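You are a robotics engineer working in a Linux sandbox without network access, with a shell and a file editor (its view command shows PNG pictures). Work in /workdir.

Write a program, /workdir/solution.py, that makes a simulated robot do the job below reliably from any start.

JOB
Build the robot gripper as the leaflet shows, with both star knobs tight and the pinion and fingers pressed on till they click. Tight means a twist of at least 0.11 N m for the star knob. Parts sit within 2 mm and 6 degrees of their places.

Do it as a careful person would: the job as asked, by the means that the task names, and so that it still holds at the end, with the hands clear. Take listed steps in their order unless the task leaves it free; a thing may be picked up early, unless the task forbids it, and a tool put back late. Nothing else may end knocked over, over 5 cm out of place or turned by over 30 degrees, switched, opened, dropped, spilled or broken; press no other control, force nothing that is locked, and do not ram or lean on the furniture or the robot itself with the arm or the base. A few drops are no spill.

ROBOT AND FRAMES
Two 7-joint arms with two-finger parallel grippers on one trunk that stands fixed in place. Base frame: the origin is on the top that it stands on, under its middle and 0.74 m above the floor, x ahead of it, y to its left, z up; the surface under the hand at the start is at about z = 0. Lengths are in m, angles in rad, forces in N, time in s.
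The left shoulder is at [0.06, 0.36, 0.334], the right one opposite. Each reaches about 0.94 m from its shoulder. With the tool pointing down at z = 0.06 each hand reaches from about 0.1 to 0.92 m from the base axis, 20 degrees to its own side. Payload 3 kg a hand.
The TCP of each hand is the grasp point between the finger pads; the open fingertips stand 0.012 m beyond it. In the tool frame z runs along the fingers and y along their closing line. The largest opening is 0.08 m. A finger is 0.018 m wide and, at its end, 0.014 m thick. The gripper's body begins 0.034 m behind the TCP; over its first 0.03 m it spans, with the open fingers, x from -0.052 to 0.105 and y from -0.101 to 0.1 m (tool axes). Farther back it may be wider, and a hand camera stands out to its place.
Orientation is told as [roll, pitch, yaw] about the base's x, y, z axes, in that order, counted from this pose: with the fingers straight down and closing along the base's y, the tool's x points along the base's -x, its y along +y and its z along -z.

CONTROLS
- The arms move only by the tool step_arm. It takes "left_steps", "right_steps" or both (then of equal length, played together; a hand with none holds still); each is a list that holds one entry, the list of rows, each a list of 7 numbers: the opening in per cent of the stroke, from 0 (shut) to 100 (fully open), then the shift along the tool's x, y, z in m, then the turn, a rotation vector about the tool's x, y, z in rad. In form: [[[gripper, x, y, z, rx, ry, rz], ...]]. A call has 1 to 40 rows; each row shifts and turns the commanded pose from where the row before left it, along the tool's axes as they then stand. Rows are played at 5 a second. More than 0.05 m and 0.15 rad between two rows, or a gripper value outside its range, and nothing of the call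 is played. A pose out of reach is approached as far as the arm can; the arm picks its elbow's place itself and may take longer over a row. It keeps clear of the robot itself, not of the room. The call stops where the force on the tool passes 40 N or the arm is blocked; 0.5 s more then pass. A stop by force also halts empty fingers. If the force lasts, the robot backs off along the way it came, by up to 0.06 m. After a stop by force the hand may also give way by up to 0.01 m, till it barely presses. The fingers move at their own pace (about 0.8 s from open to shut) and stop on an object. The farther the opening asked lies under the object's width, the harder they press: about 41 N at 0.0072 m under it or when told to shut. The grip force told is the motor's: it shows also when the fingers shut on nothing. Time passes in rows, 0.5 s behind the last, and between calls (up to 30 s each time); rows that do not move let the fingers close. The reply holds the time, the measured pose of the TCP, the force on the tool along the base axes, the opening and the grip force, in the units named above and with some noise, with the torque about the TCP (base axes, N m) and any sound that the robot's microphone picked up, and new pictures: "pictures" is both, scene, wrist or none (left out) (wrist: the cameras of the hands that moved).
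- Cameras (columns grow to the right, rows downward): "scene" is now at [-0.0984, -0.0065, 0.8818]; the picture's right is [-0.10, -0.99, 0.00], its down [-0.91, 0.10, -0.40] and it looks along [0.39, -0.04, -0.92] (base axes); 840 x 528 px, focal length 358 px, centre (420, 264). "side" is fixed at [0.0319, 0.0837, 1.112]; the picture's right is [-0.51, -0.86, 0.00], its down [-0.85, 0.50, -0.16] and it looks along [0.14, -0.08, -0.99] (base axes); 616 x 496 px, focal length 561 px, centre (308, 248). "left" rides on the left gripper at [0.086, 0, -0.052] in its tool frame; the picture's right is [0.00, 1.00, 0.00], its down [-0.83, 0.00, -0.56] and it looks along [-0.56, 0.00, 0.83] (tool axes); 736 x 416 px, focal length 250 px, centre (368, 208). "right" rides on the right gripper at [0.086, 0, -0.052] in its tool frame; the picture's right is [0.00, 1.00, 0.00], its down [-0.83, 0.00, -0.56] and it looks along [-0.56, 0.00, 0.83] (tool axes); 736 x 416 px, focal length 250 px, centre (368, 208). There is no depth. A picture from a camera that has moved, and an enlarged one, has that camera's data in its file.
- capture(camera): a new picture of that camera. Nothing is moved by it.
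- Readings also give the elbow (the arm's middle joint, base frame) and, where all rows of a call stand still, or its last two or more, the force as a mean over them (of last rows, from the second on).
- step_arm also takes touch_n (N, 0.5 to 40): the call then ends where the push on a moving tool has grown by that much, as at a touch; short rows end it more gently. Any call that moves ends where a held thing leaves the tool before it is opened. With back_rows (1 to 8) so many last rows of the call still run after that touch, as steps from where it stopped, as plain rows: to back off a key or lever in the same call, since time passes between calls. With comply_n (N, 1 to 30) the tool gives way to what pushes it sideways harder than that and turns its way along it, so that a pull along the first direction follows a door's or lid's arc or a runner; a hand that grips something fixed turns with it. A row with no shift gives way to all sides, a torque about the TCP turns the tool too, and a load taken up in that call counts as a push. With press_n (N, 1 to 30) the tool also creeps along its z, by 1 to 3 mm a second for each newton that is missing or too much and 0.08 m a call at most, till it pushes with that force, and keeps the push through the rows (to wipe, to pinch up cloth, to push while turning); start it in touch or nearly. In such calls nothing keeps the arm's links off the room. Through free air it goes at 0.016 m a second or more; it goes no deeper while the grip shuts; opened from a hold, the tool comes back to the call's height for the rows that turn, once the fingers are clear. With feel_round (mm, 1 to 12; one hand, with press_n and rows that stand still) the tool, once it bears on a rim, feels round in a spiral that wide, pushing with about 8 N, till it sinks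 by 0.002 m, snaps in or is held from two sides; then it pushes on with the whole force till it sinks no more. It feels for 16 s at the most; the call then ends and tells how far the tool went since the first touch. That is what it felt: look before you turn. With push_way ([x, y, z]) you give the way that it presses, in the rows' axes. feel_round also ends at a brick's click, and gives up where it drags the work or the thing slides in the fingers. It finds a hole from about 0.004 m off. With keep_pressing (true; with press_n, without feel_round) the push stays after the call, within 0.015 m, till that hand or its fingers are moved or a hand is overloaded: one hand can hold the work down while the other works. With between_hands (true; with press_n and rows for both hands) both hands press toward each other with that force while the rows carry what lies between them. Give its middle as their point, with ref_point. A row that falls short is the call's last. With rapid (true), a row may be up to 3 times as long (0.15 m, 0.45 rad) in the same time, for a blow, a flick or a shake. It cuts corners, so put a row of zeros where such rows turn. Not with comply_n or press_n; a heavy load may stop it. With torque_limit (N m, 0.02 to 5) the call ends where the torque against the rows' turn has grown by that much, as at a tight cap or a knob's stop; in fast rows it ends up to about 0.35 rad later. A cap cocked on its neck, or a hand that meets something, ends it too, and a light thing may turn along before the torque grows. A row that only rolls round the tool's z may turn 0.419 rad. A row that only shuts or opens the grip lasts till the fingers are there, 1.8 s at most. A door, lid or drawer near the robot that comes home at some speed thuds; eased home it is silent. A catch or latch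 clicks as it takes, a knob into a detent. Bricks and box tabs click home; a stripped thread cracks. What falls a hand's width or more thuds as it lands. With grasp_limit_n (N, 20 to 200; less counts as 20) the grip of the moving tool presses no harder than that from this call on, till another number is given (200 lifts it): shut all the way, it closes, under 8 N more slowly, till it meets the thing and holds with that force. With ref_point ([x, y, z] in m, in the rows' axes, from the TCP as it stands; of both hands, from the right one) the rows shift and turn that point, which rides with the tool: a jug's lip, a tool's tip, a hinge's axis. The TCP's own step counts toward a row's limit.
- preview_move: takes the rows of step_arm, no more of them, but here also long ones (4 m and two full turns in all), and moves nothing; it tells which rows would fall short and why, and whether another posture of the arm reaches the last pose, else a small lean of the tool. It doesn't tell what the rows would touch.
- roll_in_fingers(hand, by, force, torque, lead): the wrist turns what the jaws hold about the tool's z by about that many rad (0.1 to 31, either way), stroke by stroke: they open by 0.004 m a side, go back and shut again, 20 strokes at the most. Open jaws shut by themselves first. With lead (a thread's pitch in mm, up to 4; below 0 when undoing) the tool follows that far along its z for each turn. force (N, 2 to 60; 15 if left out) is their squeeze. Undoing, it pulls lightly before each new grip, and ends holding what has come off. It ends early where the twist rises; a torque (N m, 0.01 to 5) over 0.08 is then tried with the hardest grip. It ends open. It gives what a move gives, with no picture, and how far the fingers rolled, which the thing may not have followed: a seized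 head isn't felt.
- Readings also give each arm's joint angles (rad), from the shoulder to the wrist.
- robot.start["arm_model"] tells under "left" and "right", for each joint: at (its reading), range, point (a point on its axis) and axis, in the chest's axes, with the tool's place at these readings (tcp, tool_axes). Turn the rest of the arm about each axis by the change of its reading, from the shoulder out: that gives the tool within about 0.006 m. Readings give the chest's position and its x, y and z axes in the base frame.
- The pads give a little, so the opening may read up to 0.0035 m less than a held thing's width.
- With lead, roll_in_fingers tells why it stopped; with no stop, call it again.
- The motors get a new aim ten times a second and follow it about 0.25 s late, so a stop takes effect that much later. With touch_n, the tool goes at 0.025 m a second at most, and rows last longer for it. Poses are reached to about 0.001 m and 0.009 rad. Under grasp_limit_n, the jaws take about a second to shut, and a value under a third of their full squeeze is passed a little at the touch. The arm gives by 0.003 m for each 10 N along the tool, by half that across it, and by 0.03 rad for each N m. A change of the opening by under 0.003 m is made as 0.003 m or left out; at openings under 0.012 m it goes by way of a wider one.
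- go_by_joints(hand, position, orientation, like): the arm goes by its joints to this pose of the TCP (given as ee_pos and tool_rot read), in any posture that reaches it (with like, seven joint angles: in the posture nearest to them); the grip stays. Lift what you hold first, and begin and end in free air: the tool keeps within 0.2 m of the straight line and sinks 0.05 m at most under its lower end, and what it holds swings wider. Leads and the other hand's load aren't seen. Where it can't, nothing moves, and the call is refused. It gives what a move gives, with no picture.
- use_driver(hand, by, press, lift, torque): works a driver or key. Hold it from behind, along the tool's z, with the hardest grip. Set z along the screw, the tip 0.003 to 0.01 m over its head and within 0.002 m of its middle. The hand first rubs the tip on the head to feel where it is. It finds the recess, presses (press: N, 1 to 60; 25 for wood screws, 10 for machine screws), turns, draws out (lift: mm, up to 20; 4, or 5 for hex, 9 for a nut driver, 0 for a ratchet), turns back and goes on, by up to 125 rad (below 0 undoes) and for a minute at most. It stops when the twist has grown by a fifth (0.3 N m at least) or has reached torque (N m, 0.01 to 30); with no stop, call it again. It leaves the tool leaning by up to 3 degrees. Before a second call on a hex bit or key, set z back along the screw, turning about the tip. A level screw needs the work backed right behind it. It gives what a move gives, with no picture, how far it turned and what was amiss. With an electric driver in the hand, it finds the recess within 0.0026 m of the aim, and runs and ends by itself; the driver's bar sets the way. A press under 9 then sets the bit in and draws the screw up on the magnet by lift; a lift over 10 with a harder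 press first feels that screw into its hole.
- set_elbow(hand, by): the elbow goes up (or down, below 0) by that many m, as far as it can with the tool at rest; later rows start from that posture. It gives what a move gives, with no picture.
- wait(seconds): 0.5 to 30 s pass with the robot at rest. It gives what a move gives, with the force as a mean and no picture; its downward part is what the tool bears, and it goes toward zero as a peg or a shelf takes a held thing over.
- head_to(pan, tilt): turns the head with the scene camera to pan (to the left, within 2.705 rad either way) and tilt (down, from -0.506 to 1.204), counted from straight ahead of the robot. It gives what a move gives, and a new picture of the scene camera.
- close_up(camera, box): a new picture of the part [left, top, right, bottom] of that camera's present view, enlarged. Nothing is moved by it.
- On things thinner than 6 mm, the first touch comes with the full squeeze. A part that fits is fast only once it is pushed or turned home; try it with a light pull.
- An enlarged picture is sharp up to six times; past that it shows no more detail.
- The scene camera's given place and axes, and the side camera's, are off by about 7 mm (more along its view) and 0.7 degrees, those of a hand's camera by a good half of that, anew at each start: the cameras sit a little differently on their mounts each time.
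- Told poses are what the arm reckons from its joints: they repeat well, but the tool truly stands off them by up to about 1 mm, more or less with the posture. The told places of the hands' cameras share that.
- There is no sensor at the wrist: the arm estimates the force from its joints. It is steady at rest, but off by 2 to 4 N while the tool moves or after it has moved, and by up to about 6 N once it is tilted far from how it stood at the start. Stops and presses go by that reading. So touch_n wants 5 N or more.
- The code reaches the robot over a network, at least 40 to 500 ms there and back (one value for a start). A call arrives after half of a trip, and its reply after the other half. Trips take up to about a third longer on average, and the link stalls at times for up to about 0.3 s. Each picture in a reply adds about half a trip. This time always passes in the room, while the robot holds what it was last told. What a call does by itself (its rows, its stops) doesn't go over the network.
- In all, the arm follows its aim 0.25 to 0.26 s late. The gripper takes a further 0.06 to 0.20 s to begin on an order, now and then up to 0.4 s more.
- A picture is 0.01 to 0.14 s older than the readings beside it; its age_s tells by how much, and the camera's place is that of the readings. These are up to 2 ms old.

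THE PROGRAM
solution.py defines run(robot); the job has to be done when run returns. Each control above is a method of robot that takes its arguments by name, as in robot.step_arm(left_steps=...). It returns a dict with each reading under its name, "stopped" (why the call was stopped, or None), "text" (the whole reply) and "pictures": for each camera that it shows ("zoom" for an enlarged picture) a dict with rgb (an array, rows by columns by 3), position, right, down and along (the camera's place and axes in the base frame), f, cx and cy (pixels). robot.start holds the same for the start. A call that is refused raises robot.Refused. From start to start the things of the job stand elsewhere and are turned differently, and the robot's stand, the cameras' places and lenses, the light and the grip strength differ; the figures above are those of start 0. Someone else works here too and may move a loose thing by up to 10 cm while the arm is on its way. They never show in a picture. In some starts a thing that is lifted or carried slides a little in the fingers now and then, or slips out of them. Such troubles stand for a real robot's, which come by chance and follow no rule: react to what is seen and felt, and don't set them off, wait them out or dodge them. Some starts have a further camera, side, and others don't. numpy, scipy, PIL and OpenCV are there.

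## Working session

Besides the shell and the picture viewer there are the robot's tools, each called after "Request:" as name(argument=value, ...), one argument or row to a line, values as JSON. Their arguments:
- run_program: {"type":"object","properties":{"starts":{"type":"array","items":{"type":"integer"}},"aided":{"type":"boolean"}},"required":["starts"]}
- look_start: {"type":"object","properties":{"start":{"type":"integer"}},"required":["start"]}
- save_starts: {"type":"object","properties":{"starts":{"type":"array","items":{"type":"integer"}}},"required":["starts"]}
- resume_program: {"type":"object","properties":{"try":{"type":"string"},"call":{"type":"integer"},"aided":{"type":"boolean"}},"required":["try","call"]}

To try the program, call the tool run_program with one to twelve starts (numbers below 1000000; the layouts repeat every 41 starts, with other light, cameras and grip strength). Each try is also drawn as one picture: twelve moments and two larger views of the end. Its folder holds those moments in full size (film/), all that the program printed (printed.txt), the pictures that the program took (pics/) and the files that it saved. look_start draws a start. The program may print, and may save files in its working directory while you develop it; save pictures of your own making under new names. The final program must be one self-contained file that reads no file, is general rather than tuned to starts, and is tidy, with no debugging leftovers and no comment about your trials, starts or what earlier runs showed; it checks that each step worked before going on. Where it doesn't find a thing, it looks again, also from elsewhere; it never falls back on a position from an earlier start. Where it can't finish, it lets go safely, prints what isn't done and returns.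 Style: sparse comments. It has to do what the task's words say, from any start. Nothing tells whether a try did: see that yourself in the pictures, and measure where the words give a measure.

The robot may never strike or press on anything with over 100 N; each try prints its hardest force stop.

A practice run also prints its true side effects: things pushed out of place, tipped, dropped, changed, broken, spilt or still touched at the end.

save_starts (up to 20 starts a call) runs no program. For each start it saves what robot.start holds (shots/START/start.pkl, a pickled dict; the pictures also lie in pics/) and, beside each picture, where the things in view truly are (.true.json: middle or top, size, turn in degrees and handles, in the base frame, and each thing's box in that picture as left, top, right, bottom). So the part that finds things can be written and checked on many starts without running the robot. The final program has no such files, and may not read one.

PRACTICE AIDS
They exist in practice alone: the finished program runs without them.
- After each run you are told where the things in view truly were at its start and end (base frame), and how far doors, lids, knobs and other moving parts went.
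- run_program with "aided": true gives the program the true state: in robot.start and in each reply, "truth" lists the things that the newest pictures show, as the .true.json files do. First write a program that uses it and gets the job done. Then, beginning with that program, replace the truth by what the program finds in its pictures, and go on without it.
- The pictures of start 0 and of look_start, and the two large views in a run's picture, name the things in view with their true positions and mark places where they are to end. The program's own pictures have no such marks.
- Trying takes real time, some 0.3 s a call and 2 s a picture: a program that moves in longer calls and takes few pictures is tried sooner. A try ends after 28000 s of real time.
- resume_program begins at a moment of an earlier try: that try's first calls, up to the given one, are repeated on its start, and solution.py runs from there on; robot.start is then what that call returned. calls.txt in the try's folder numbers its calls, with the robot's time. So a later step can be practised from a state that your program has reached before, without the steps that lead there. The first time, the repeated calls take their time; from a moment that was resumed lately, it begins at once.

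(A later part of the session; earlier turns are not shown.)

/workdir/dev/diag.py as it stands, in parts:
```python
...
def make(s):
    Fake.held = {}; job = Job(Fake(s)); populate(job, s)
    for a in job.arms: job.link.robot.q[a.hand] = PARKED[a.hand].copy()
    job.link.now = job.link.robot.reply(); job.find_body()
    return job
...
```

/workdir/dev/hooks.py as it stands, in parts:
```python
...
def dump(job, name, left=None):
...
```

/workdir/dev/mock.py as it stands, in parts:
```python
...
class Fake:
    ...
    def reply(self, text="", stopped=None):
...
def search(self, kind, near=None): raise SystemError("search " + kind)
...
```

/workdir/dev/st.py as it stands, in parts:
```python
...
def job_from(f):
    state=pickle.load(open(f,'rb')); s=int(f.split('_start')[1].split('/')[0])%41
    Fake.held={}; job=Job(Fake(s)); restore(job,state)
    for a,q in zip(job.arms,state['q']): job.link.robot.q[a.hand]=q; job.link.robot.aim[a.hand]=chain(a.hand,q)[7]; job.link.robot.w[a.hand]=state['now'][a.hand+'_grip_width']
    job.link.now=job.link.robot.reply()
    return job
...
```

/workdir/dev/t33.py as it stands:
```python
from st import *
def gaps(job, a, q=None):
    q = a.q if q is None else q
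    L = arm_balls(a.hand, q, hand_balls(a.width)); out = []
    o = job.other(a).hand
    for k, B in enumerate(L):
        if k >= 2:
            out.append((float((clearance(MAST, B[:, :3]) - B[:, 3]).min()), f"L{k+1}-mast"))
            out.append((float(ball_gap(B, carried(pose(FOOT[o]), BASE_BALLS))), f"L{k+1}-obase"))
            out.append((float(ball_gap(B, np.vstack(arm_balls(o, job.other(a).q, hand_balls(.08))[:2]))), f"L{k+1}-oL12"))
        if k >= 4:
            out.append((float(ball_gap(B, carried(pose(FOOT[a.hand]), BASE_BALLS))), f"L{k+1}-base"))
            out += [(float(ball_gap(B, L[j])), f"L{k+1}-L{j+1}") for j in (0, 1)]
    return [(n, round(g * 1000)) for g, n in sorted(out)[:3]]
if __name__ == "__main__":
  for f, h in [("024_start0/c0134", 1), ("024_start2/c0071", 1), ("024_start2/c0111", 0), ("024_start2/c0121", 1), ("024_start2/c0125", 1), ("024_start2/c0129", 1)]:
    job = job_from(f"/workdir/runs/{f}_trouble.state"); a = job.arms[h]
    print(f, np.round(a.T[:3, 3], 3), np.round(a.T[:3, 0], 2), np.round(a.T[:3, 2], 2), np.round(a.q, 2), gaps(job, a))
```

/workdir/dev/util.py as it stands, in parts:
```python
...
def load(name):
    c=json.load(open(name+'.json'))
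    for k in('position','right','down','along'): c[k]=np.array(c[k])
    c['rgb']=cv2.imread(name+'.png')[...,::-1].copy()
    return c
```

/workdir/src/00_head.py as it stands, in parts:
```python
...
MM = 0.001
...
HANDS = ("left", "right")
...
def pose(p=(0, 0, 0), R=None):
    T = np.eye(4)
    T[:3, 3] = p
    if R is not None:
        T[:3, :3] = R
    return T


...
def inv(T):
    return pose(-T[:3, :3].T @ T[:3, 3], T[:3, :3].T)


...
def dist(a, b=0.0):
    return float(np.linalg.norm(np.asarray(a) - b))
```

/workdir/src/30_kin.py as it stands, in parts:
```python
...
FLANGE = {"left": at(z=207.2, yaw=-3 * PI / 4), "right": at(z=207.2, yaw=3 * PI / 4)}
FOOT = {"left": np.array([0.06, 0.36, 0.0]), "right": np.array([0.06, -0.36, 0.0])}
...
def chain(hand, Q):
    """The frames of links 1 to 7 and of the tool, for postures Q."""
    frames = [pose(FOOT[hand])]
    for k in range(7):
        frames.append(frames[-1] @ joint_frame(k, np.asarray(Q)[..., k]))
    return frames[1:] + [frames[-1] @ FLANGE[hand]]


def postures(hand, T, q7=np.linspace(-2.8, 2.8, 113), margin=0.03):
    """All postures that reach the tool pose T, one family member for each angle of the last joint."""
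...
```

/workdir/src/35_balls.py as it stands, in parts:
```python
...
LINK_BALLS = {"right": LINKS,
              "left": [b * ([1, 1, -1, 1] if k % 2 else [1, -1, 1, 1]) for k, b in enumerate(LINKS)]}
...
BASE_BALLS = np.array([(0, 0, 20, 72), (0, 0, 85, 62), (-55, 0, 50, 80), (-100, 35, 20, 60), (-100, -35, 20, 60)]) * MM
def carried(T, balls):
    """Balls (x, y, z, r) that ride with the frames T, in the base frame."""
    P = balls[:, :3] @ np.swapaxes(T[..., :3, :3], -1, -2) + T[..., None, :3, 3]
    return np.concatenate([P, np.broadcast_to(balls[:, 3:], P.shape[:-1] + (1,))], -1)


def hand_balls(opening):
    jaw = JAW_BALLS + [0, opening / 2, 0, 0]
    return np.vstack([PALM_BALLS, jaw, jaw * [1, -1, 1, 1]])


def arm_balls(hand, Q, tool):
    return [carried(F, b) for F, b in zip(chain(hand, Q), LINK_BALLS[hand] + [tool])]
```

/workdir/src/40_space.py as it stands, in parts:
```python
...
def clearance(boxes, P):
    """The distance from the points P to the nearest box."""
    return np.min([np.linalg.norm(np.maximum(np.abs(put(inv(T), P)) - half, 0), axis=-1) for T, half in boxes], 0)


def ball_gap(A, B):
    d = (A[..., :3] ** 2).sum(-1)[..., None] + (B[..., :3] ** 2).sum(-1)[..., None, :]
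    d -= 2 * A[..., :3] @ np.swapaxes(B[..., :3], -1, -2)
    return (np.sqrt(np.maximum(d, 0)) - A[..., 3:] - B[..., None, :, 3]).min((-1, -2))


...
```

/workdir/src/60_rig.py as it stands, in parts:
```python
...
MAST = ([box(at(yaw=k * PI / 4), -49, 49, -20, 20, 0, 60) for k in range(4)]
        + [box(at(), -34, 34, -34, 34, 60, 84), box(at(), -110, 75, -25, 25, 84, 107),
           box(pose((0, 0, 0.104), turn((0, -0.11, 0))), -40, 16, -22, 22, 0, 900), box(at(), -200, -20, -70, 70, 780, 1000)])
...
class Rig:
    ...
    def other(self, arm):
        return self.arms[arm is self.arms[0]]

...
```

```bash
cd /workdir; cat > dev/t34.py <<'E'
from st import *
import re
out = pickle.load(open('/workdir/runs/026_start9/probes.pkl', 'rb'))
data = []
for name, az, yaw, tilt, z, path, q, text in out:
    m = re.search(r"\(row (\d+): ([^;]*); short by ([\d.]+) m and ([\d.]+) rad", text)
    if not m: print(name, round(az, 2), round(yaw, 2), tilt, z, text[-80:]); continue
    k, why_, s, r = int(m[1]), m[2], float(m[3]), float(m[4])
    u = np.array([math.cos(az), math.sin(az), 0]); C = {"other": FOOT["left"], "mast": np.zeros(3), "own": FOOT["right"]}[name]
    T = pose(u * s) @ path[k - 1]
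    H = carried(T, hand_balls(0.03)); L7 = carried(T @ inv(FLANGE["right"]), LINK_BALLS["right"][6])
    if name == "mast": g = [float((clearance(MAST, B[:, :3]) - B[:, 3]).min()) for B in (H, L7)]
    else: g = [float(ball_gap(B, carried(pose(C), BASE_BALLS))) for B in (H, L7)]
    if "body" in why_ and k > 2: data.append((name, T))
    print(name, round(math.degrees(az)), round(math.degrees(yaw)), tilt, z, "row", k, why_[14:40], s, r, "r", round(dist(T[:2, 3], C[:2]) * 1000), np.round(np.array(g) * 1000), "NONE" if "no clear posture" in text else "")
pickle.dump(data, open('/workdir/dev/probe_data.pkl', 'wb'))
E
cd dev && python t34.py | cut -c1-150
```

```text
other -70 0 0 0.02 row 4 its end (1 is at the shoul 0.005 0.0 r 321 [144. 218.] NONE
other -70 90 0 0.02 row 20 meet the robot's body 0.004 0.0 r 208 [42. 66.] NONE
other -70 -90 0 0.02 row 21 meet the robot's body 0.008 0.0 r 205 [39. 64.] NONE
other -70 180 0 0.02 row 28 meet the other arm 0.009 0.0 r 157 [35. 61.] NONE
other -70 0 0.8 0.02 row 17 its end (1 is at the shoul 0.003 0.0 r 228 [135. 214.] NONE
other -70 180 0.8 0.02 row 35 meet the robot's body 0.01 0.0 r 109 [25. 96.] NONE
other -70 90 0 0.12 row 22 meet the other arm 0.004 0.0 r 194 [ 59. 115.] NONE
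other -70 0 0 0.12 row 4 its end (1 is at the shoul 0.005 0.0 r 321 [167. 252.] NONE
other -70 180 0 0.12 row 23 meet the other arm 0.01 0.0 r 193 [ 96. 145.] NONE
other -40 0 0 0.02 row 2 its end (1 is at the shoul 0.327 0.035 r 657 [474. 550.] NONE
other -40 90 0 0.02 row 20 meet the robot's body 0.006 0.0 r 210 [44. 68.] NONE
other -40 -90 0 0.02 row 21 meet the robot's body 0.01 0.0 r 207 [41. 65.] NONE
other -40 180 0 0.02 row 27 meet the other arm 0.004 0.0 r 159 [37. 63.] NONE
other -40 0 0.8 0.02 row 2 its end (1 is at the shoul 0.334 0.785 r 664 [565. 644.] NONE
other -40 180 0.8 0.02 row 34 meet the robot's body 0.003 0.0 r 109 [25. 96.] NONE
other -40 90 0 0.12 row 22 meet the other arm 0.004 0.0 r 194 [ 59. 115.] NONE
other -40 0 0 0.12 row 2 its end (1 is at the shoul 0.228 0.035 r 558 [393. 473.] NONE
other -40 180 0 0.12 row 22 meet the other arm 0.005 0.0 r 195 [ 97. 147.] NONE
mast 30 0 0 0.02 row 20 meet the robot's body 0.009 0.0 r 143 [-23.  33.] NONE
mast 30 90 0 0.02 row 21 meet the robot's body 0.009 0.0 r 136 [-21.   8.] NONE
mast 30 -90 0 0.02 row 2 its end (1 is at the shoul 0.231 0.0 r 491 [310. 325.] NONE
mast 30 180 0 0.02 row 28 meet the robot's body 0.008 0.0 r 86 [-19.   1.] NONE
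mast 30 0 0.8 0.02 row 32 meet the robot's body 0.009 0.0 r 59 [-1. 30.] NONE
mast 30 180 0.8 0.02 row 32 meet the robot's body 0.009 0.0 r 59 [-9. 30.] NONE
mast 30 90 0 0.12 row 24 meet the robot's body 0.007 0.0 r 113 [-3. 14.] NONE
mast 30 0 0 0.12 row 24 meet the robot's body 0.006 0.0 r 112 [-12.  54.] NONE
mast 30 180 0 0.12 row 32 meet the robot's body 0.01 0.0 r 60 [-11.   5.] NONE
mast 0 0 0 0.02 row 20 meet the robot's body 0.009 0.0 r 143 [-23.  34.] NONE
mast 0 90 0 0.02 row 21 meet the robot's body 0.009 0.0 r 136 [-24.   6.] NONE
mast 0 -90 0 0.02 row 16 meet the robot's body 0.006 0.0 r 168 [-11.  19.] NONE
mast 0 180 0 0.02 row 28 meet the robot's body 0.008 0.0 r 86 [-19.  -1.] NONE
mast 0 0 0.8 0.02 row 32 meet the robot's body 0.007 0.0 r 57 [-4. 29.] NONE
mast 0 180 0.8 0.02 row 32 meet the robot's body 0.007 0.0 r 57 [-19.  29.] NONE
mast 0 90 0 0.12 row 25 meet the robot's body 0.007 0.0 r 106 [-6. 14.] NONE
mast 0 0 0 0.12 row 24 meet the robot's body 0.004 0.0 r 110 [-12.  62.] NONE
mast 0 180 0 0.12 row 32 meet the robot's body 0.008 0.0 r 58 [-10.  10.] NONE
mast -30 0 0 0.02 row 16 meet the robot's body 0.005 0.0 r 167 [-11.  54.] NONE
mast -30 90 0 0.02 row 16 meet the robot's body 0.005 0.0 r 167 [-5. 19.] NONE
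mast -30 -90 0 0.02 row 2 its end (1 is at the shoul 0.219 0.0 r 479 [298. 313.] NONE
mast -30 180 0 0.02 row 16 meet the robot's body 0.006 0.0 r 168 [33. 54.] NONE
mast -30 0 0.8 0.02 row 32 meet the robot's body 0.006 0.0 r 56 [-3. 27.] NONE
mast -30 180 0.8 0.02 row 32 meet the robot's body 0.006 0.0 r 56 [-11.  27.] NONE
mast -30 90 0 0.12 row 24 meet the robot's body 0.006 0.0 r 112 [-3. 13.] NONE
mast -30 0 0 0.12 row 23 meet the robot's body 0.007 0.0 r 120 [-5. 62.] NONE
mast -30 180 0 0.12 row 32 meet the robot's body 0.009 0.0 r 59 [-12.   4.] NONE
own 60 0 0 0.02 row 24 meet the robot's body 0.009 0.0 r 215 [ 38. 115.] NONE
own 60 90 0 0.02 row 24 its end (1 is at the shoul 0.007 0.0 r 213 [47. 71.] NONE
own 60 -90 0 0.02 row 25 meet the robot's body 0.007 0.0 r 206 [40. 64.] NONE
own 60 180 0 0.02 row 1 meet the robot's body 0.0 0.122 r 360 [379. 434.] NONE
own 60 0 0.8 0.02 row 35 meet the robot's body 0.008 0.0 r 137 [ 48. 123.] NONE
own 60 180 0.8 0.02 row 1 meet the robot's body 0.0 0.122 r 360 [379. 434.] NONE
own 60 90 0 0.12 row 17  end (1 is at the shoulder 0.005 0.0 r 260 [115. 163.] NONE
own 60 0 0 0.12 row 17  end (1 is at the shoulder 0.005 0.0 r 260 [113. 199.] NONE
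own 60 180 0 0.12 row 1 meet the robot's body 0.0 0.122 r 360 [379. 434.] NONE
own 30 0 0 0.02 row 24 meet the robot's body 0.009 0.0 r 215 [ 38. 115.] NONE
own 30 90 0 0.02 row 24 its end (1 is at the shoul 0.006 0.0 r 212 [46. 70.] NONE
own 30 -90 0 0.02 row 25 meet the robot's body 0.007 0.0 r 206 [40. 64.] NONE
own 30 180 0 0.02 row 1 meet the robot's body 0.0 0.279 r 360 [378. 434.] NONE
own 30 0 0.8 0.02 row 35 meet the robot's body 0.008 0.0 r 137 [ 48. 123.] NONE
own 30 180 0.8 0.02 row 1 meet the robot's body 0.0 0.279 r 360 [378. 434.] NONE
own 30 90 0 0.12 row 17  end (1 is at the shoulder 0.005 0.0 r 260 [115. 163.] NONE
own 30 0 0 0.12 row 17  end (1 is at the shoulder 0.005 0.0 r 260 [113. 199.] NONE
own 30 180 0 0.12 row 1 meet the robot's body 0.0 0.279 r 360 [378. 434.] NONE
own 0 0 0 0.02 row 24 its end (1 is at the shoul 0.007 0.0 r 213 [ 36. 113.] NONE
own 0 90 0 0.02 row 24 its end (1 is at the shoul 0.007 0.0 r 213 [47. 71.] NONE
own 0 -90 0 0.02 row 26 meet the robot's body 0.009 0.0 r 201 [35. 60.] NONE
own 0 180 0 0.02 row 2 its end (1 is at the shoul 0.341 0.0 r 701 [571. 593.] NONE
own 0 0 0.8 0.02 row 35 meet the robot's body 0.003 0.0 r 132 [ 43. 118.] NONE
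own 0 180 0.8 0.02 row 2 its end (1 is at the shoul 0.329 0.768 r 689 [604. 669.] 
own 0 90 0 0.12 row 17  end (1 is at the shoulder 0.007 0.0 r 262 [117. 164.] NONE
own 0 0 0 0.12 row 17  end (1 is at the shoulder 0.007 0.0 r 262 [115. 201.] NONE
own 0 180 0 0.12 row 2 its end (1 is at the shoul 0.241 0.0 r 601 [486. 514.] NONE
own -45 0 0 0.02 row 25 meet the robot's body 0.006 0.0 r 205 [ 28. 106.] NONE
own -45 90 0 0.02 row 26 meet the robot's body 0.007 0.0 r 199 [34. 58.] NONE
own -45 -90 0 0.02 row 26 meet the robot's body 0.004 0.0 r 196 [31. 55.] NONE
own -45 180 0 0.02 row 33 meet the robot's body 0.005 0.0 r 148 [26. 53.] NONE
own -45 0 0.8 0.02 row 36 meet the robot's body 0.005 0.0 r 127 [ 39. 113.] NONE
own -0.79 3.14 0.8 0.02 every row is in reach
own -45 90 0 0.12 row 17  end (1 is at the shoulder 0.005 0.0 r 260 [115. 163.] NONE
own -45 0 0 0.12 row 17  end (1 is at the shoulder 0.005 0.0 r 260 [113. 199.] NONE
own -45 180 0 0.12 row 14 meet the robot's body 0.004 0.0 r 280 [174. 216.] NONE
own -90 0 0 0.02 row 26 meet the robot's body 0.007 0.0 r 199 [ 22. 100.] NONE
own -90 90 0 0.02 row 27 meet the robot's body 0.01 0.0 r 195 [27. 54.] NONE
own -90 -90 0 0.02 row 2 its end (1 is at the shoul 0.329 0.017 r 689 [502. 524.] NONE
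own -90 180 0 0.02 row 31 meet the robot's body 0.007 0.0 r 164 [38. 67.] NONE
own -90 0 0.8 0.02 row 37 meet the robot's body 0.007 0.0 r 122 [ 34. 104.] NONE
own -1.57 3.14 0.8 0.02 every row is in reach
own -90 90 0 0.12 row 17  end (1 is at the shoulder 0.006 0.0 r 261 [116. 164.] NONE
own -90 0 0 0.12 row 17  end (1 is at the shoulder 0.006 0.0 r 261 [114. 200.] NONE
own -90 180 0 0.12 row 14 meet the robot's body 0.004 0.0 r 280 [174. 216.] NONE
```

```bash
cd /workdir && python - <<'E'
import pickle, math
out = pickle.load(open('/workdir/runs/026_start9/probes.pkl', 'rb'))
for name, az, yaw, tilt, z, path, q, text in out:
    if name == "mast" and z < 0.1 and tilt == 0 and round(math.degrees(az)) in (-30, 0): print(round(math.degrees(az)), round(math.degrees(yaw)), q.round(2), text[:330])
E
grep -h "probe" runs/0*/log.txt | cut -c1-60 | sed -n 8,60p | tr '\n' ';' | cut -c1-100; sed -n 1,30p dev/diag.py
```

```text
0 0 [ 0.72 -0.46  0.31 -2.44  0.16  2.    0.15] right hand would fall short: row 20, 21, 22, 23, 24, 25, 26, 27, 28, 29, 30, 31, 32, 33, 34, 35, 36, 37, 38 (row 20: the arm would meet the robot's body; short by 0.009 m and 0.0 rad; no clear posture reaches the last pose from here)
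0 90 [ 0.72 -0.46  0.31 -2.44  0.16  2.    0.15] right hand would fall short: row 21, 22, 23, 24, 25, 26, 27, 28, 29, 30, 31, 32, 33, 34, 35, 36, 37, 38 (row 21: the arm would meet the robot's body; short by 0.009 m and 0.0 rad; no clear posture reaches the last pose from here)
0 -90 [ 0.72 -0.46  0.31 -2.44  0.16  2.    0.15] right hand would fall short: row 16, 19, 20, 21, 22, 23, 24, 25, 26, 27, 28, 29, 30, 31, 32, 33, 34, 35, 36, 37, 38 (row 16: the arm would meet the robot's body; short by 0.006 m and 0.0 rad; no clear posture reaches the last pose from here)
0 180 [ 0.72 -0.46  0.31 -2.44  0.16  2.    0.15] right hand would fall short: row 28, 29, 30, 31, 32, 33, 34, 35, 36, 37, 38 (row 28: the arm would meet the robot's body; short by 0.008 m and 0.0 rad; no clear posture reaches the last pose from here)
-30 0 [ 0.61 -0.94  0.28 -2.75  0.24  1.82  0.46] right hand would fall short: row 16, 17, 18, 19, 20, 21, 22, 23, 24, 25, 26, 27, 28, 29, 30, 31, 32, 33, 34, 35, 36, 37, 38 (row 16: the arm would meet the robot's body; short by 0.005 m and 0.0 rad; no clear posture reaches the last pose from here)
-30 90 [ 0.61 -0.94  0.28 -2.75  0.24  1.82  0.46] right hand would fall short: row 16, 17, 18, 19, 20, 21, 22, 23, 24, 25, 26, 27, 28, 29, 30, 31, 32, 33, 34, 35, 36, 37, 38 (row 16: the arm would meet the robot's body; short by 0.005 m and 0.0 rad; no clear posture reaches the last pose from here)
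-30 -90 [ 0.61 -0.94  0.28 -2.75  0.24  1.82  0.46] right hand would fall short: row 2, 3, 4, 13, 14, 15, 16, 17, 18, 19, 20, 21, 22, 23, 24, 25, 26, 27, 28, 29, 30, 31, 32, 33, 34, 35, 36, 37, 38 (row 2: joint 2, 7 at its end (1 is at the shoulder); short by 0.219 m and 0.0 rad; no clear posture reaches the last pose from here)
-30 180 [ 0.61 -0.94  0.28 -2.75  0.24  1.82  0.46] right hand would fall short: row 16, 17, 18, 19, 20, 21, 22, 23, 24, 25, 26, 27, 28, 29, 30, 31, 32, 33, 34, 35, 36, 37, 38 (row 16: the arm would meet the robot's body; short by 0.006 m and 0.0 rad; no clear posture reaches the last pose from here)
[22 t43] probe 3.14 0 0.03 (row 11: the arm would meet the r;[23 t43] probe 3.14 0 0.12 (row 14: the
from mock import *
import mock
def why(job, arm, thing, G, width):
    sp = job.space(arm, width + 0.012, [thing])
    path = [pose(UP * RISE * k) @ G for k in np.linspace(1, 0, 6)]
    room = sp.tool_room(path).min()
    if room <= MM:
        B = carried(np.array(path), sp.tool)
        best = min([(float((clearance(t.boxes(), B[..., :3]) - B[..., 3]).min()), t.kind) for t in job.everything([thing])]
                   + [(float((clearance(MAST, B[..., :3]) - B[..., 3]).min()), "mast"), (float(ball_gap(B, sp.base).min() - 0.01), "ownbase"), (float(ball_gap(B, sp.balls).min()), "otherarm"), (float((B[..., 2] - B[..., 3]).min() + 0.002), "floor")])
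        return f"{best[1]}{best[0]*1000:.0f}"
    f = [postures(arm.hand, T, margin=0.05) for T in (path[0], path[-1])]
    if not all(len(x) for x in f): return "reach"
    if not sp.stance([path[0], path[-1]]): return f"armroom{sp.arm_room(f[1]).max()*1000:.0f}"
    return "OK"
def make(s):
    Fake.held = {}; job = Job(Fake(s)); populate(job, s)
    for a in job.arms: job.link.robot.q[a.hand] = PARKED[a.hand].copy()
    job.link.now = job.link.robot.reply(); job.find_body()
    return job
if __name__ == "__main__":
    for s in map(int, sys.argv[1:]):
        job = make(s)
        for t in job.things:
            if t.kind == "body" or not t.upright: continue
            res = {a.hand[0]: [why(job, a, t, lifted(G, max(MM - pad_height(G, g.width), 0)), g.width) for g in FITS[t.kind].grips[:4 if t.kind=="tip" else 1 if t.kind in SPINS else 2] for k in range(0, SPINS.get(t.kind, 1), 2 if SPINS.get(t.kind,1) > 8 else 1) for G in [t.T @ at(yaw=2 * PI * k / SPINS.get(t.kind, 1)) @ g.T]] for a in job.arms}
            if not all("OK" in r for r in res.values()): print(s, t.kind, np.round(t.middle[:2], 2), {k: ("OK" if "OK" in v else sorted(set(v))[:4]) for k, v in res.items()})
```

```bash
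cd /workdir/dev && cat > t35.py <<'E'
from t33 import *
out = pickle.load(open('/workdir/runs/026_start9/probes.pkl', 'rb'))
job = make(9); a = job.arms[1]
import re
for name, az, yaw, tilt, z, path, q, text in out:
    m = re.search(r"\(row (\d+): the arm would meet ([^;]*); short by ([\d.]+) m and 0.0 rad", text)
    if not m or int(m[1]) < 3 or not (name == "mast" and tilt == 0 and z < 0.1 or name == "other" and "other" in m[2]): continue
    T = pose(np.array([math.cos(az), math.sin(az), 0]) * float(m[3])) @ path[int(m[1]) - 1]
    f = postures("right", T)
    job.link.robot.w["right"] = 0.03; job.link.now = job.link.robot.reply()
    print(name, round(math.degrees(az)), round(math.degrees(yaw)), z, np.round(T[:3, 3], 3))
    for q3 in (0, 0.3):
        p = f[(np.abs(f[:, 2] - q3) + np.abs(f[:, 0] - q[0]) * 0.1).argmin()]
        print("     ", p.round(2), gaps(job, a, p))
E
python t35.py | cut -c1-150
```

```text
other -70 180 0.02 [0.114 0.212 0.02 ]
      [ 1.47  0.63  0.01 -2.09 -0.01  2.71  0.35] [('L6-oL12', 9), ('L5-mast', 26), ('L8-obase', 35)]
      [ 1.12  0.67  0.33 -2.07 -0.45  2.67  0.65] [('L6-oL12', 9), ('L8-obase', 35), ('L5-mast', 42)]
other -70 90 0.12 [0.126 0.178 0.12 ]
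      [ 1.41  0.32  0.04 -2.25 -0.02  2.58  1.9 ] [('L5-mast', 16), ('L7-oL12', 22), ('L6-oL12', 23)]
      [ 1.17  0.34  0.27 -2.25 -0.17  2.57  2.  ] [('L7-oL12', 22), ('L6-oL12', 23), ('L5-mast', 23)]
other -70 180 0.12 [0.126 0.179 0.12 ]
      [ 1.48  0.33 -0.03 -2.25  0.02  2.58  0.3 ] [('L5-mast', 13), ('L6-oL12', 22), ('L7-oL12', 44)]
      [ 1.12  0.34  0.32 -2.25 -0.19  2.57  0.45] [('L6-oL12', 22), ('L5-mast', 25), ('L7-oL12', 44)]
other -40 180 0.02 [0.182 0.258 0.02 ]
      [ 1.4   0.73 -0.02 -1.87  0.03  2.6  -0.3 ] [('L6-oL12', 6), ('L8-obase', 37), ('L5-oL12', 44)]
      [ 1.09  0.76  0.28 -1.85 -0.36  2.57 -0.05] [('L6-oL12', 6), ('L8-obase', 37), ('L7-oL12', 53)]
other -40 90 0.12 [0.209 0.235 0.12 ]
      [ 1.3   0.49  0.02 -1.98 -0.02  2.46  1.25] [('L6-oL12', 18), ('L7-oL12', 18), ('L5-oL12', 23)]
      [ 1.01  0.51  0.32 -1.97 -0.25  2.45  1.4 ] [('L6-oL12', 18), ('L7-oL12', 18), ('L8-oL12', 33)]
other -40 180 0.12 [0.209 0.235 0.12 ]
      [ 1.36  0.49 -0.03 -1.98  0.03  2.46 -0.35] [('L6-oL12', 19), ('L5-oL12', 21), ('L7-oL12', 42)]
      [ 1.06  0.5   0.27 -1.98 -0.2   2.45 -0.2 ] [('L6-oL12', 19), ('L5-oL12', 35), ('L7-oL12', 42)]
mast 30 0 0.02 [0.124 0.071 0.02 ]
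      [ 1.41  0.41  0.01 -2.56 -0.02  2.97  1.7 ] [('L8-mast', -22), ('L5-mast', -21), ('L7-mast', 33)]
      [ 0.98  0.45  0.32 -2.53 -0.63  2.91  2.15] [('L8-mast', -22), ('L5-mast', 22), ('L7-mast', 33)]
mast 30 90 0.02 [0.118 0.068 0.02 ]
      [ 1.42  0.4   0.01 -2.57 -0.03  2.98  0.15] [('L5-mast', -25), ('L8-mast', -21), ('L7-mast', 8)]
      [ 0.99  0.44  0.32 -2.54 -0.64  2.91  0.6 ] [('L8-mast', -21), ('L7-mast', 8), ('L5-mast', 19)]
mast 30 180 0.02 [0.074 0.043 0.02 ]
      [ 1.54  0.37 -0.   -2.66  0.01  3.03 -1.35] [('L5-mast', -36), ('L8-mast', -19), ('L7-mast', 1)]
      [ 1.06  0.41  0.32 -2.61 -0.73  2.96 -0.8 ] [('L8-mast', -19), ('L7-mast', 1), ('L5-mast', 13)]
mast 0 0 0.02 [0.143 0.    0.02 ]
      [ 1.33  0.33  0.   -2.76 -0.03  3.09  2.15] [('L8-mast', -23), ('L5-mast', 13), ('L7-mast', 34)]
      [ 0.83  0.37  0.32 -2.69 -0.9   2.99  2.8 ] [('L8-mast', -23), ('L7-mast', 34), ('L6-mast', 80)]
mast 0 90 0.02 [0.136 0.    0.02 ]
      [ 1.35  0.33  0.   -2.77 -0.03  3.09  0.6 ] [('L8-mast', -24), ('L7-mast', 6), ('L5-mast', 11)]
      [ 0.85  0.37  0.31 -2.7  -0.9   3.    1.25] [('L8-mast', -24), ('L7-mast', 6), ('L6-mast', 76)]
mast 0 -90 0.02 [0.168 0.    0.02 ]
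      [ 1.28  0.33 -0.   -2.74  0.    3.08 -2.65] [('L8-mast', -11), ('L7-mast', 19), ('L5-mast', 23)]
      [ 0.77  0.38  0.32 -2.68 -0.87  2.99 -2.  ] [('L8-mast', -11), ('L7-mast', 19), ('L6-mast', 95)]
mast 0 180 0.02 [0.086 0.    0.02 ]
      [ 1.5   0.32  0.   -2.79 -0.01  3.11 -0.85] [('L8-mast', -19), ('L7-mast', -1), ('L5-mast', 5)]
      [ 0.97  0.37  0.32 -2.71 -0.94  3.   -0.15] [('L8-mast', -19), ('L7-mast', -1), ('L6-mast', 34)]
mast -30 0 0.02 [ 0.145 -0.083  0.02 ]
      [ 1.28  0.26 -0.01 -2.99 -0.02  3.25  2.6 ] [('L8-mast', -10), ('L7-mast', 54), ('L5-L2', 72)]
      [ 0.69  0.32  0.25 -2.82 -1.44  3.06 -2.6 ] [('L8-mast', -11), ('L7-mast', 54), ('L5-L2', 71)]
mast -30 90 0.02 [ 0.145 -0.083  0.02 ]
      [ 0.95  0.3   0.02 -2.84 -1.34  3.14  2.05] [('L8-mast', -5), ('L7-mast', 19), ('L5-L1', 70)]
      [ 1.12  0.45  0.29 -2.52  2.57  3.37 -1.45] [('L8-mast', -5), ('L7-mast', 19), ('L6-mast', 51)]
mast -30 180 0.02 [ 0.145 -0.084  0.02 ]
      [ 1.27  0.26 -0.01 -2.99 -0.02  3.25 -0.55] [('L8-mast', 33), ('L7-mast', 54), ('L5-L2', 72)]
      [ 0.62  0.33  0.32 -2.82 -1.46  3.04  0.55] [('L8-mast', 33), ('L7-mast', 54), ('L5-L2', 68)]
```

```bash
cd /workdir/dev && cat > t36.py <<'E'
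from st import *
import re
from scipy.optimize import least_squares
out = pickle.load(open('/workdir/runs/026_start9/probes.pkl', 'rb'))
rows = []
for name, az, yaw, tilt, z, path, q, text in out:
    m = re.search(r"\(row (\d+): the arm would meet the robot's body; short by ([\d.]+) m and 0.0 rad", text)
    if not m or name == "mast" or z > 0.1: continue
    T = pose(np.array([math.cos(az), math.sin(az), 0]) * float(m[2])) @ path[int(m[1]) - 1]
    B = carried(T, hand_balls(0.03)); h = "right" if name == "own" else "left"
    B[:, :3] -= FOOT[h]
    rows.append((f"{name} {math.degrees(az):.0f} {math.degrees(yaw):.0f} {tilt}", B, h))
for f, h, b in [("024_start2/c0071", 1, "right"), ("024_start2/c0121", 1, "right")]:
    job = job_from(f"/workdir/runs/{f}_trouble.state"); a = job.arms[h]
    B = carried(a.T, hand_balls(a.width)); B[:, :3] -= FOOT[b]; rows.append((f, B, b))
for mirror in (1, -1):
  def res(p):
    return [float(ball_gap(B, np.array([[p[0], p[1] * (mirror if h == "left" else 1), zz, p[3]] for zz in (20, p[2])]) * MM)) * 1000 for _, B, h in rows]
  r = least_squares(res, [0, 0, 85, 100], diff_step=1e-3, x_scale=1); print(mirror, r.x.round(1), np.round(r.fun).astype(int).tolist())
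print([n for n, _, _ in rows])
E
python t36.py
```

```text
1 [  1.5   4.  102.8  98.4] [9, 6, 2, 9, 6, 0, -2, 0, 2, -1, 1, 3, -3, 0, -6, -1, -4, -8, -2, -10, -3, 10, -5, -1, 1]
-1 [  1.9   5.5 106.7  96.6] [2, -1, -5, 5, 2, -5, -1, 0, 1, 0, 2, 2, -1, 0, -3, 2, -1, -5, 0, -6, 0, 14, -3, 0, 2]
['other -70 90 0', 'other -70 -90 0', 'other -70 180 0.8', 'other -40 90 0', 'other -40 -90 0', 'other -40 180 0.8', 'own 60 0 0', 'own 60 -90 0', 'own 60 0 0.8', 'own 30 0 0', 'own 30 -90 0', 'own 30 0 0.8', 'own 0 -90 0', 'own 0 0 0.8', 'own -45 0 0', 'own -45 90 0', 'own -45 -90 0', 'own -45 180 0', 'own -45 0 0.8', 'own -90 0 0', 'own -90 90 0', 'own -90 180 0', 'own -90 0 0.8', '024_start2/c0071', '024_start2/c0121']
```

```bash
cd /workdir && grep -E "^\[111 " runs/024_start2/log.txt | cut -c1-200; awk '/^\[15[0-9] /{f=1} /^\[33[0-9] /{f=0} f' runs/024_start26/log.txt | grep -v -E "   rows|swing|      >|  low" | sed 's/np.float64//g' | cut -c1-170 | head -70
```

```text
[111 t213]    rows 13 miss [ 15.4   8.8  -8.7   0.2  20.  -39.4] F [1.5 1.9 1.6] w 0.0377
[111 t213] TROUBLE Trouble('something is in the way next to the pinion') 
[150 t247] identify body right [(0.54)] [-0.5 -0.   0.3] up [0. 0. 1.] z -0.4
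[152 t251]   held spacer 0.74 0.79 0.0 [-0.5 -0.   0.4 -0.2  5.3  0. ] w 0.0114
[155 t258]   in spacer 0 0 [ 0.3  0.3  0.4  1.3 -0.5  2.2] [0.4 0.  3.5]
[158 t261] identify body right [(0.53)] [-0.4  0.1  0.3] up [0. 0. 1.] z -0.2
[158 t261]   member spacer 0.56 [ -0.1   0.3   0.1   0.    0.  785.4]
[158 t261] ## fitting a spacer
[158 t261]   shift spacer 62 279 5 [(12.2), (11.8), (11.5), (11.3), (11.6)]
[165 t278] identify spacer left [(0.22)] [ 4.7 -6.6  0. ] up [0.998 0.065 0.   ] z 6.0
[165 t278] TROUBLE Lost("the spacer isn't where it was") 
[166 t278]   shift spacer 62 272 5 [(9.7), (10.8), (10.3), (10.8), (9.4)]
[173 t295] identify spacer right [(0.21)] [ 2.7 -6.8  0. ] up [0.998 0.065 0.   ] z 6.0
[173 t295] TROUBLE Lost("the spacer isn't where it was") 
[174 t295] search spacer None
[213 t340]   seen spacer 0.67 [ 0.076 -0.001  0.009] up [0. 0. 1.] 0
[214 t340]   shift spacer 74 214 5 [(5.1), (5.0), (5.1), (5.1), (5.0)]
[218 t351] identify spacer right [(0.87), (0.88)] [-0.7 -1.3  0.5] up [0. 0. 1.] z 0.0
[222 t358]   shut spacer 0.0115 0.0 [0. 0. 0. 0. 0. 0.] hold [-0.2  0.2 -0.8  3.4 -3.4  4.1]
[225 t365]   put spacer [ 7.9  1.  -7.5  5.6  3.  -0.7] height 10.9 [ 2.1 -1.8  1.6]
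[229 t370] identify spacer right [(0.85), (0.85)] [-1.5  0.3 -0.1] up [0. 0. 1.] z -0.1
[233 t376]   shut spacer 0.0107 0.84 [-0.8 -0.2  0.   0.   0.   0. ] hold [-0.4 -0.3  0.4 -2.7  1.5  2.5]
[236 t379] identify body right [(0.58)] [ 0.9 -0.4 -0.1] up [0. 0. 1.] z -0.3
[238 t383]   held spacer 0.2 0.83 1.6 [-0.6  0.   2.3 -0.4  6.5  0.1] w 0.0106
[238 t383] TROUBLE Trouble('the spacer slid in the jaws') 
[243 t393]   put spacer [-0.7  0.9 -1.7  2.7 -2.5 -2.9] height 1.7 [-0.8  0.   1.6]
[247 t396] identify spacer right [(0.89), (0.89)] [ 0.1  1.4 -0.1] up [0. 0. 1.] z -0.1
[251 t402]   shut spacer 0.0107 0.87 [-0.   0.4  0.   0.   0.   0. ] hold [-0.1 -0.3 -0.  -0.5  4.5  0.9]
[254 t405] identify body right [(0.59)] [-0.1  0.1 -0.3] up [0. 0. 1.] z -0.6
[256 t409]   held spacer 0.23 0.83 1.6 [-0.1  0.   2.  -0.3  6.4  0.1] w 0.0106
[256 t409] TROUBLE Trouble('the spacer slid in the jaws') 
[261 t419]   put spacer [-0.8  0.3 -1.1  0.5  2.5 -2.3] height 1.1 [ 0.7 -0.1  2. ]
[265 t422] identify spacer right [(0.92), (0.92)] [-0.1  1.  -0.1] up [0. 0. 1.] z -0.1
[269 t428]   shut spacer 0.011 0.82 [-0.   0.2  0.   0.   0.   0. ] hold [ 0.1 -0.2  0.2 -0.3  0.9  1.5]
[272 t431] identify body right [(0.58)] [0.1 0.2 0.5] up [0. 0. 1.] z -0.1
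[274 t436]   held spacer 0.8 0.81 0.0 [-0.  -0.  -0.  -0.2  5.9  0. ] w 0.011
[277 t443]   in spacer 0 0 [-0.  -0.2  0.1 -0.3  3.9  1.2] [ 0.4 -0.6  2.8]
[280 t446] identify body right [(0.6)] [-0.2  0.   0.2] up [0. 0. 1.] z -0.1
[280 t446]   member spacer 0.72 [   0.2   -0.1   -0.5    0.     0.  -785.4]
[280 t446] ## fitting a cover
[283 t452] identify cover right [(0.71), (0.32)] [-1.6  1.2 -1.5] up [0. 0. 1.] z 10.4
[284 t452]   refit leaflet 0.22 [ 3.  0. 20.]
[288 t459]   shut cover 0.0554 0.62 [ 0.2  0.3  0.   0.   0.  -0.5] hold [ 0.5 -0.2  0.6 -2.2 -1.2 -2.9]
[291 t464] identify body right [(0.87)] [-0.4  0.1  0.1] up [0. 0. 1.] z -0.0
[293 t468]   held cover 0.55 0.57 0.1 [-0.1 -0.   0.1 -0.3 -0.5 -0.4] w 0.0554
[295 t474]   in cover 0 0 [ 0.5  0.2  0.4 -2.2  1.8 -2.4] [0.1 0.8 1.7]
[298 t476] identify body right [(0.62)] [ 0.2  0.2 -1.3] up [0. 0. 1.] z -1.3
[298 t476]   member cover 0.62 [ 0.1  0.1 -0.2  0.   0.   1.2]
[298 t476] ## fitting a knob
[301 t482] identify knob right [(0.65), (0.65)] [ 1.7 -1.1 -0.2] up [0. 0. 1.] z -0.2
[305 t488]   shut knob 0.0182 0.32 [ 0.  -0.2  0.   0.   0.  -8.5] hold [ 0.4 -0.3 -0.1 -0.2  1.6 -2.2]
[309 t495] identify body right [(0.59)] [-0.9 -1.4 -0.6] up [0. 0. 1.] z -1.8
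[311 t498]   held knob 0.33 0.37 0.1 [-0.4  0.   0.3 -0.1  4.5  0.1] w 0.0182
[314 t504]   in knob 0 0 [-1.   0.5 35.8  2.8  3.6 -1. ] [ 0.3 -0.3  0.7]
[316 t508]   in knob 1.2 0 [-2.4  0.3 37.6  2.8  3.6 -1. ] [-1.7 -1.7  1.7]
[318 t512]   in knob -1.2 0 [ 0.2 -0.  37.3  2.8  3.6 -1. ] [-0.5 -1.2  2.7]
[320 t516]   in knob 0 1.2 [-1.   1.6 37.   0.8  1.6 -0. ] [-0.4 -0.4  2.4]
[322 t520]   in knob 0 -1.2 [-0.9 -1.2 38.1  0.8  1.6 -0. ] [-0.3 -1.   2.4]
[324 t524]   in knob 2.4 0 [-3.   0.5 38.  -0.2  1.6 -2. ] [-1.1 -0.8  1.9]
[326 t529]   in knob -2.4 0 [ 1.5 -0.2 38.3 -0.2  1.6 -0. ] [-0.5  0.3  2.1]
[326 t529] TROUBLE Trouble("the knob doesn't go in") 
```

```bash
cd /workdir && awk '/^\[30[6-9] /{f=1} /^\[317 /{f=0} f' runs/024_start26/log.txt | cut -c1-260; echo; awk '/^\[21[89] /{f=1} /^\[228 /{f=0} f' runs/024_start26/log.txt | cut -c1-260
```

```text
[306 t489]    rows 3 miss [ 0.4 -0.   0.9 -1.   0.  -2. ] F [-0.9 -1.1  0.3] w 0.0182
[307 t491]    swing right [ 0.85  0.15  0.07 -2.47 -0.02  2.62  0.4 ] miss 0.103 1.1 
[308 t495]    swing right [ 0.68  0.74  0.7  -1.74 -0.6   2.26 -2.2 ] miss 0.011 0.6 
[309 t495] identify body right [np.float64(0.59)] [-0.9 -1.4 -0.6] up [0. 0. 1.] z -1.8
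[310 t498]       > step_arm {'touch_n': 12} right hand out of reach, approached as far as the arm can: row 5 (row 5: the arm would meet the robot's body; short by 0.005 m and 0.0 rad)
[310 t498]    rows 11 miss [  0.9   0.  -26.3   2.3  -0.4   6.2] F [-1.  -1.1  2. ] w 0.0182
[311 t498]   held knob 0.33 0.37 0.1 [-0.4  0.   0.3 -0.1  4.5  0.1] w 0.0182
[312 t498]   low 0.51 [ 0.  -0.4  0.   0.   0.  -0.4] joint [ 0.1  0.1  0.3  0.   0.  -0.2]
[313 t502]    rows 3 miss [ -0.1   0.2 -26.9  -4.8   3.6   1.1] F [ 0.  -0.6  1.1] w 0.0182
[314 t504]    rows 10 miss [  0.9   0.5 -33.8  -2.8   3.6   1.1] F [ 0.3 -0.3  0.7] w 0.0182
[314 t504]   in knob 0 0 [-1.   0.5 35.8  2.8  3.6 -1. ] [ 0.3 -0.3  0.7]
[315 t506]    rows 3 miss [  0.6  -0.2 -34.   -2.8   3.6   1.1] F [-0.4  0.   0.4] w 0.0182
[316 t508]    rows 10 miss [  1.    0.3 -35.7  -2.8   3.6   1.1] F [-1.7 -1.7  1.7] w 0.0182
[316 t508]   in knob 1.2 0 [-2.4  0.3 37.6  2.8  3.6 -1. ] [-1.7 -1.7  1.7]

[218 t351] identify spacer right [np.float64(0.87), np.float64(0.88)] [-0.7 -1.3  0.5] up [0. 0. 1.] z 0.0
[219 t356]    rows 16 miss [ 0.1  0.4 -0.3 -4.1 -1.4 -0.9] F [ 0.5 -2.5  1.1] w 0.024
[221 t358]    rows 2 miss [ 0.   0.4 -0.5 -4.1 -3.4 -0.9] F [ 0.7 -2.3  1.1] w 0.0115
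[222 t358]   shut spacer 0.0115 0.0 [0. 0. 0. 0. 0. 0.] hold [-0.2  0.2 -0.8  3.4 -3.4  4.1]
[223 t360]    rows 4 miss [ 0.2 -0.  -0.4 -4.1 -1.4 -0.9] F [-0.9 -2.9 -0.5] w 0.0115
[224 t361]    swing right [ 0.6   0.58  0.23 -1.95  0.1   1.76  1.05] miss 0.003 0.7 
[225 t365]       > step_arm {'touch_n': 10} stopped in row 12 (right hand): the force on the tool changed by as much as was asked; the commanded pose now lies on the row's line, as far along as the tool got
[225 t365]    rows 12 miss [ 2.2  1.  -1.8  5.6  3.  -0.7] F [ 2.1 -1.8  1.6] w 0.0112
[225 t365]   put spacer [ 7.9  1.  -7.5  5.6  3.  -0.7] height 10.9 [ 2.1 -1.8  1.6]
[226 t366]    rows 2 miss [-0.1  0.   0.1  0.   0.   0. ] F [ 1.9 -1.8  1.4] w 0.0242
[227 t367]    rows 3 miss [ 0.4 -1.2  0.3 -0.7 -2.   0.7] F [ 1.6 -1.9 -0.3] w 0.0242
```

```bash
cd /workdir/dev && cat > t37.py <<'E'
from t33 import *
def allgaps(job, a, q):
    L = arm_balls(a.hand, q, hand_balls(a.width)); o = job.other(a); O = arm_balls(o.hand, o.q, hand_balls(o.width)); out = []
    for k, B in enumerate(L):
        out += [(float(ball_gap(B, L[j])), f"{k+1}-{j+1}") for j in range(k - 2)]
        out += [(float(ball_gap(B, O[j])), f"{k+1}-o{j+1}") for j in range(8)]
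        out.append((float((clearance(MAST, B[:, :3]) - B[:, 3]).min()), f"{k+1}-mast"))
        if k > 1: out += [(float(ball_gap(B, carried(pose(FOOT[h]), BASE_BALLS))), f"{k+1}-base{h[0]}") for h in HANDS]
    return [(n, round(g * 1000)) for g, n in sorted(out)[:7]]
for f, h in [("024_start0/c0134", 1), ("024_start26/c0326", 1), ("024_start26/c0361", 1)]:
    job = job_from(f"/workdir/runs/{f}_trouble.state"); a = job.arms[h]
    print(f, np.round(a.T[:3, 3], 3), np.round(a.q, 2), allgaps(job, a, a.q), np.round([F[:3, 3] for F in chain(a.hand, a.q)[2:7]], 2).tolist())
E
python t37.py; cd ..; grep -E "out of reach" runs/024_start26/log.txt | cut -c1-30 | tr '\n' ' ';  grep -B2 "out of reach" runs/024_start26/log.txt | grep swing | cut -c1-100
```

```text
024_start0/c0134 [ 0.068 -0.032  0.034] [ 0.27  0.53  0.89 -2.72  0.67  2.63  1.3 ] [('8-mast', 6), ('8-5', 39), ('7-mast', 42), ('5-mast', 79), ('6-mast', 99), ('5-2', 110), ('6-2', 149)] [[0.21, -0.32, 0.61], [0.24, -0.24, 0.58], [0.16, -0.08, 0.23], [0.16, -0.08, 0.23], [0.21, -0.03, 0.18]]
024_start26/c0326 [0.242 0.273 0.107] [ 0.28  1.45  1.44 -1.68 -1.46  1.72 -1.9 ] [('6-o2', 34), ('7-o2', 39), ('8-o1', 49), ('8-5', 56), ('8-o2', 57), ('7-o1', 58), ('5-o2', 59)] [[0.36, -0.27, 0.37], [0.34, -0.19, 0.36], [0.27, 0.19, 0.31], [0.27, 0.19, 0.31], [0.24, 0.27, 0.31]]
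024_start26/c0361 [0.241 0.272 0.106] [ 0.29  1.41  1.4  -1.69 -1.43  1.76 -1.9 ] [('6-o2', 34), ('7-o2', 40), ('8-o1', 49), ('8-5', 57), ('8-o2', 57), ('7-o1', 58), ('5-o2', 59)] [[0.36, -0.27, 0.39], [0.34, -0.19, 0.37], [0.27, 0.19, 0.31], [0.27, 0.19, 0.31], [0.24, 0.27, 0.31]]
[310 t498]       > step_arm {' [345 t559]       > step_arm {' [378 t619]       > step_arm {' [413 t679]       > step_arm {' [448 t739]       > step_arm {' [483 t800]       > step_arm {' [516 t860]       > step_arm {' [549 t920]       > step_arm {' [308 t495]    swing right [ 0.68  0.74  0.7  -1.74 -0.6   2.26 -2.2 ] miss 0.011 0.6 
[343 t556]    swing right [ 0.68  0.74  0.7  -1.75 -0.6   2.26 -2.2 ] miss 0.011 0.3 
[376 t616]    swing right [ 0.68  0.74  0.7  -1.75 -0.59  2.26 -2.2 ] miss 0.012 0.3 
[411 t676]    swing right [ 0.68  0.74  0.7  -1.75 -0.59  2.26 -2.2 ] miss 0.013 0.4 
[446 t736]    swing right [ 0.68  0.74  0.7  -1.75 -0.6   2.26 -2.2 ] miss 0.016 0.6 
[481 t797]    swing right [ 0.68  0.74  0.7  -1.75 -0.59  2.26 -2.2 ] miss 0.012 0.7 
[514 t858]    swing right [ 0.68  0.74  0.7  -1.75 -0.59  2.27 -2.2 ] miss 0.012 0.8 
[547 t917]    swing right [ 0.68  0.74  0.7  -1.75 -0.59  2.26 -2.2 ] miss 0.013 0.5 
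```

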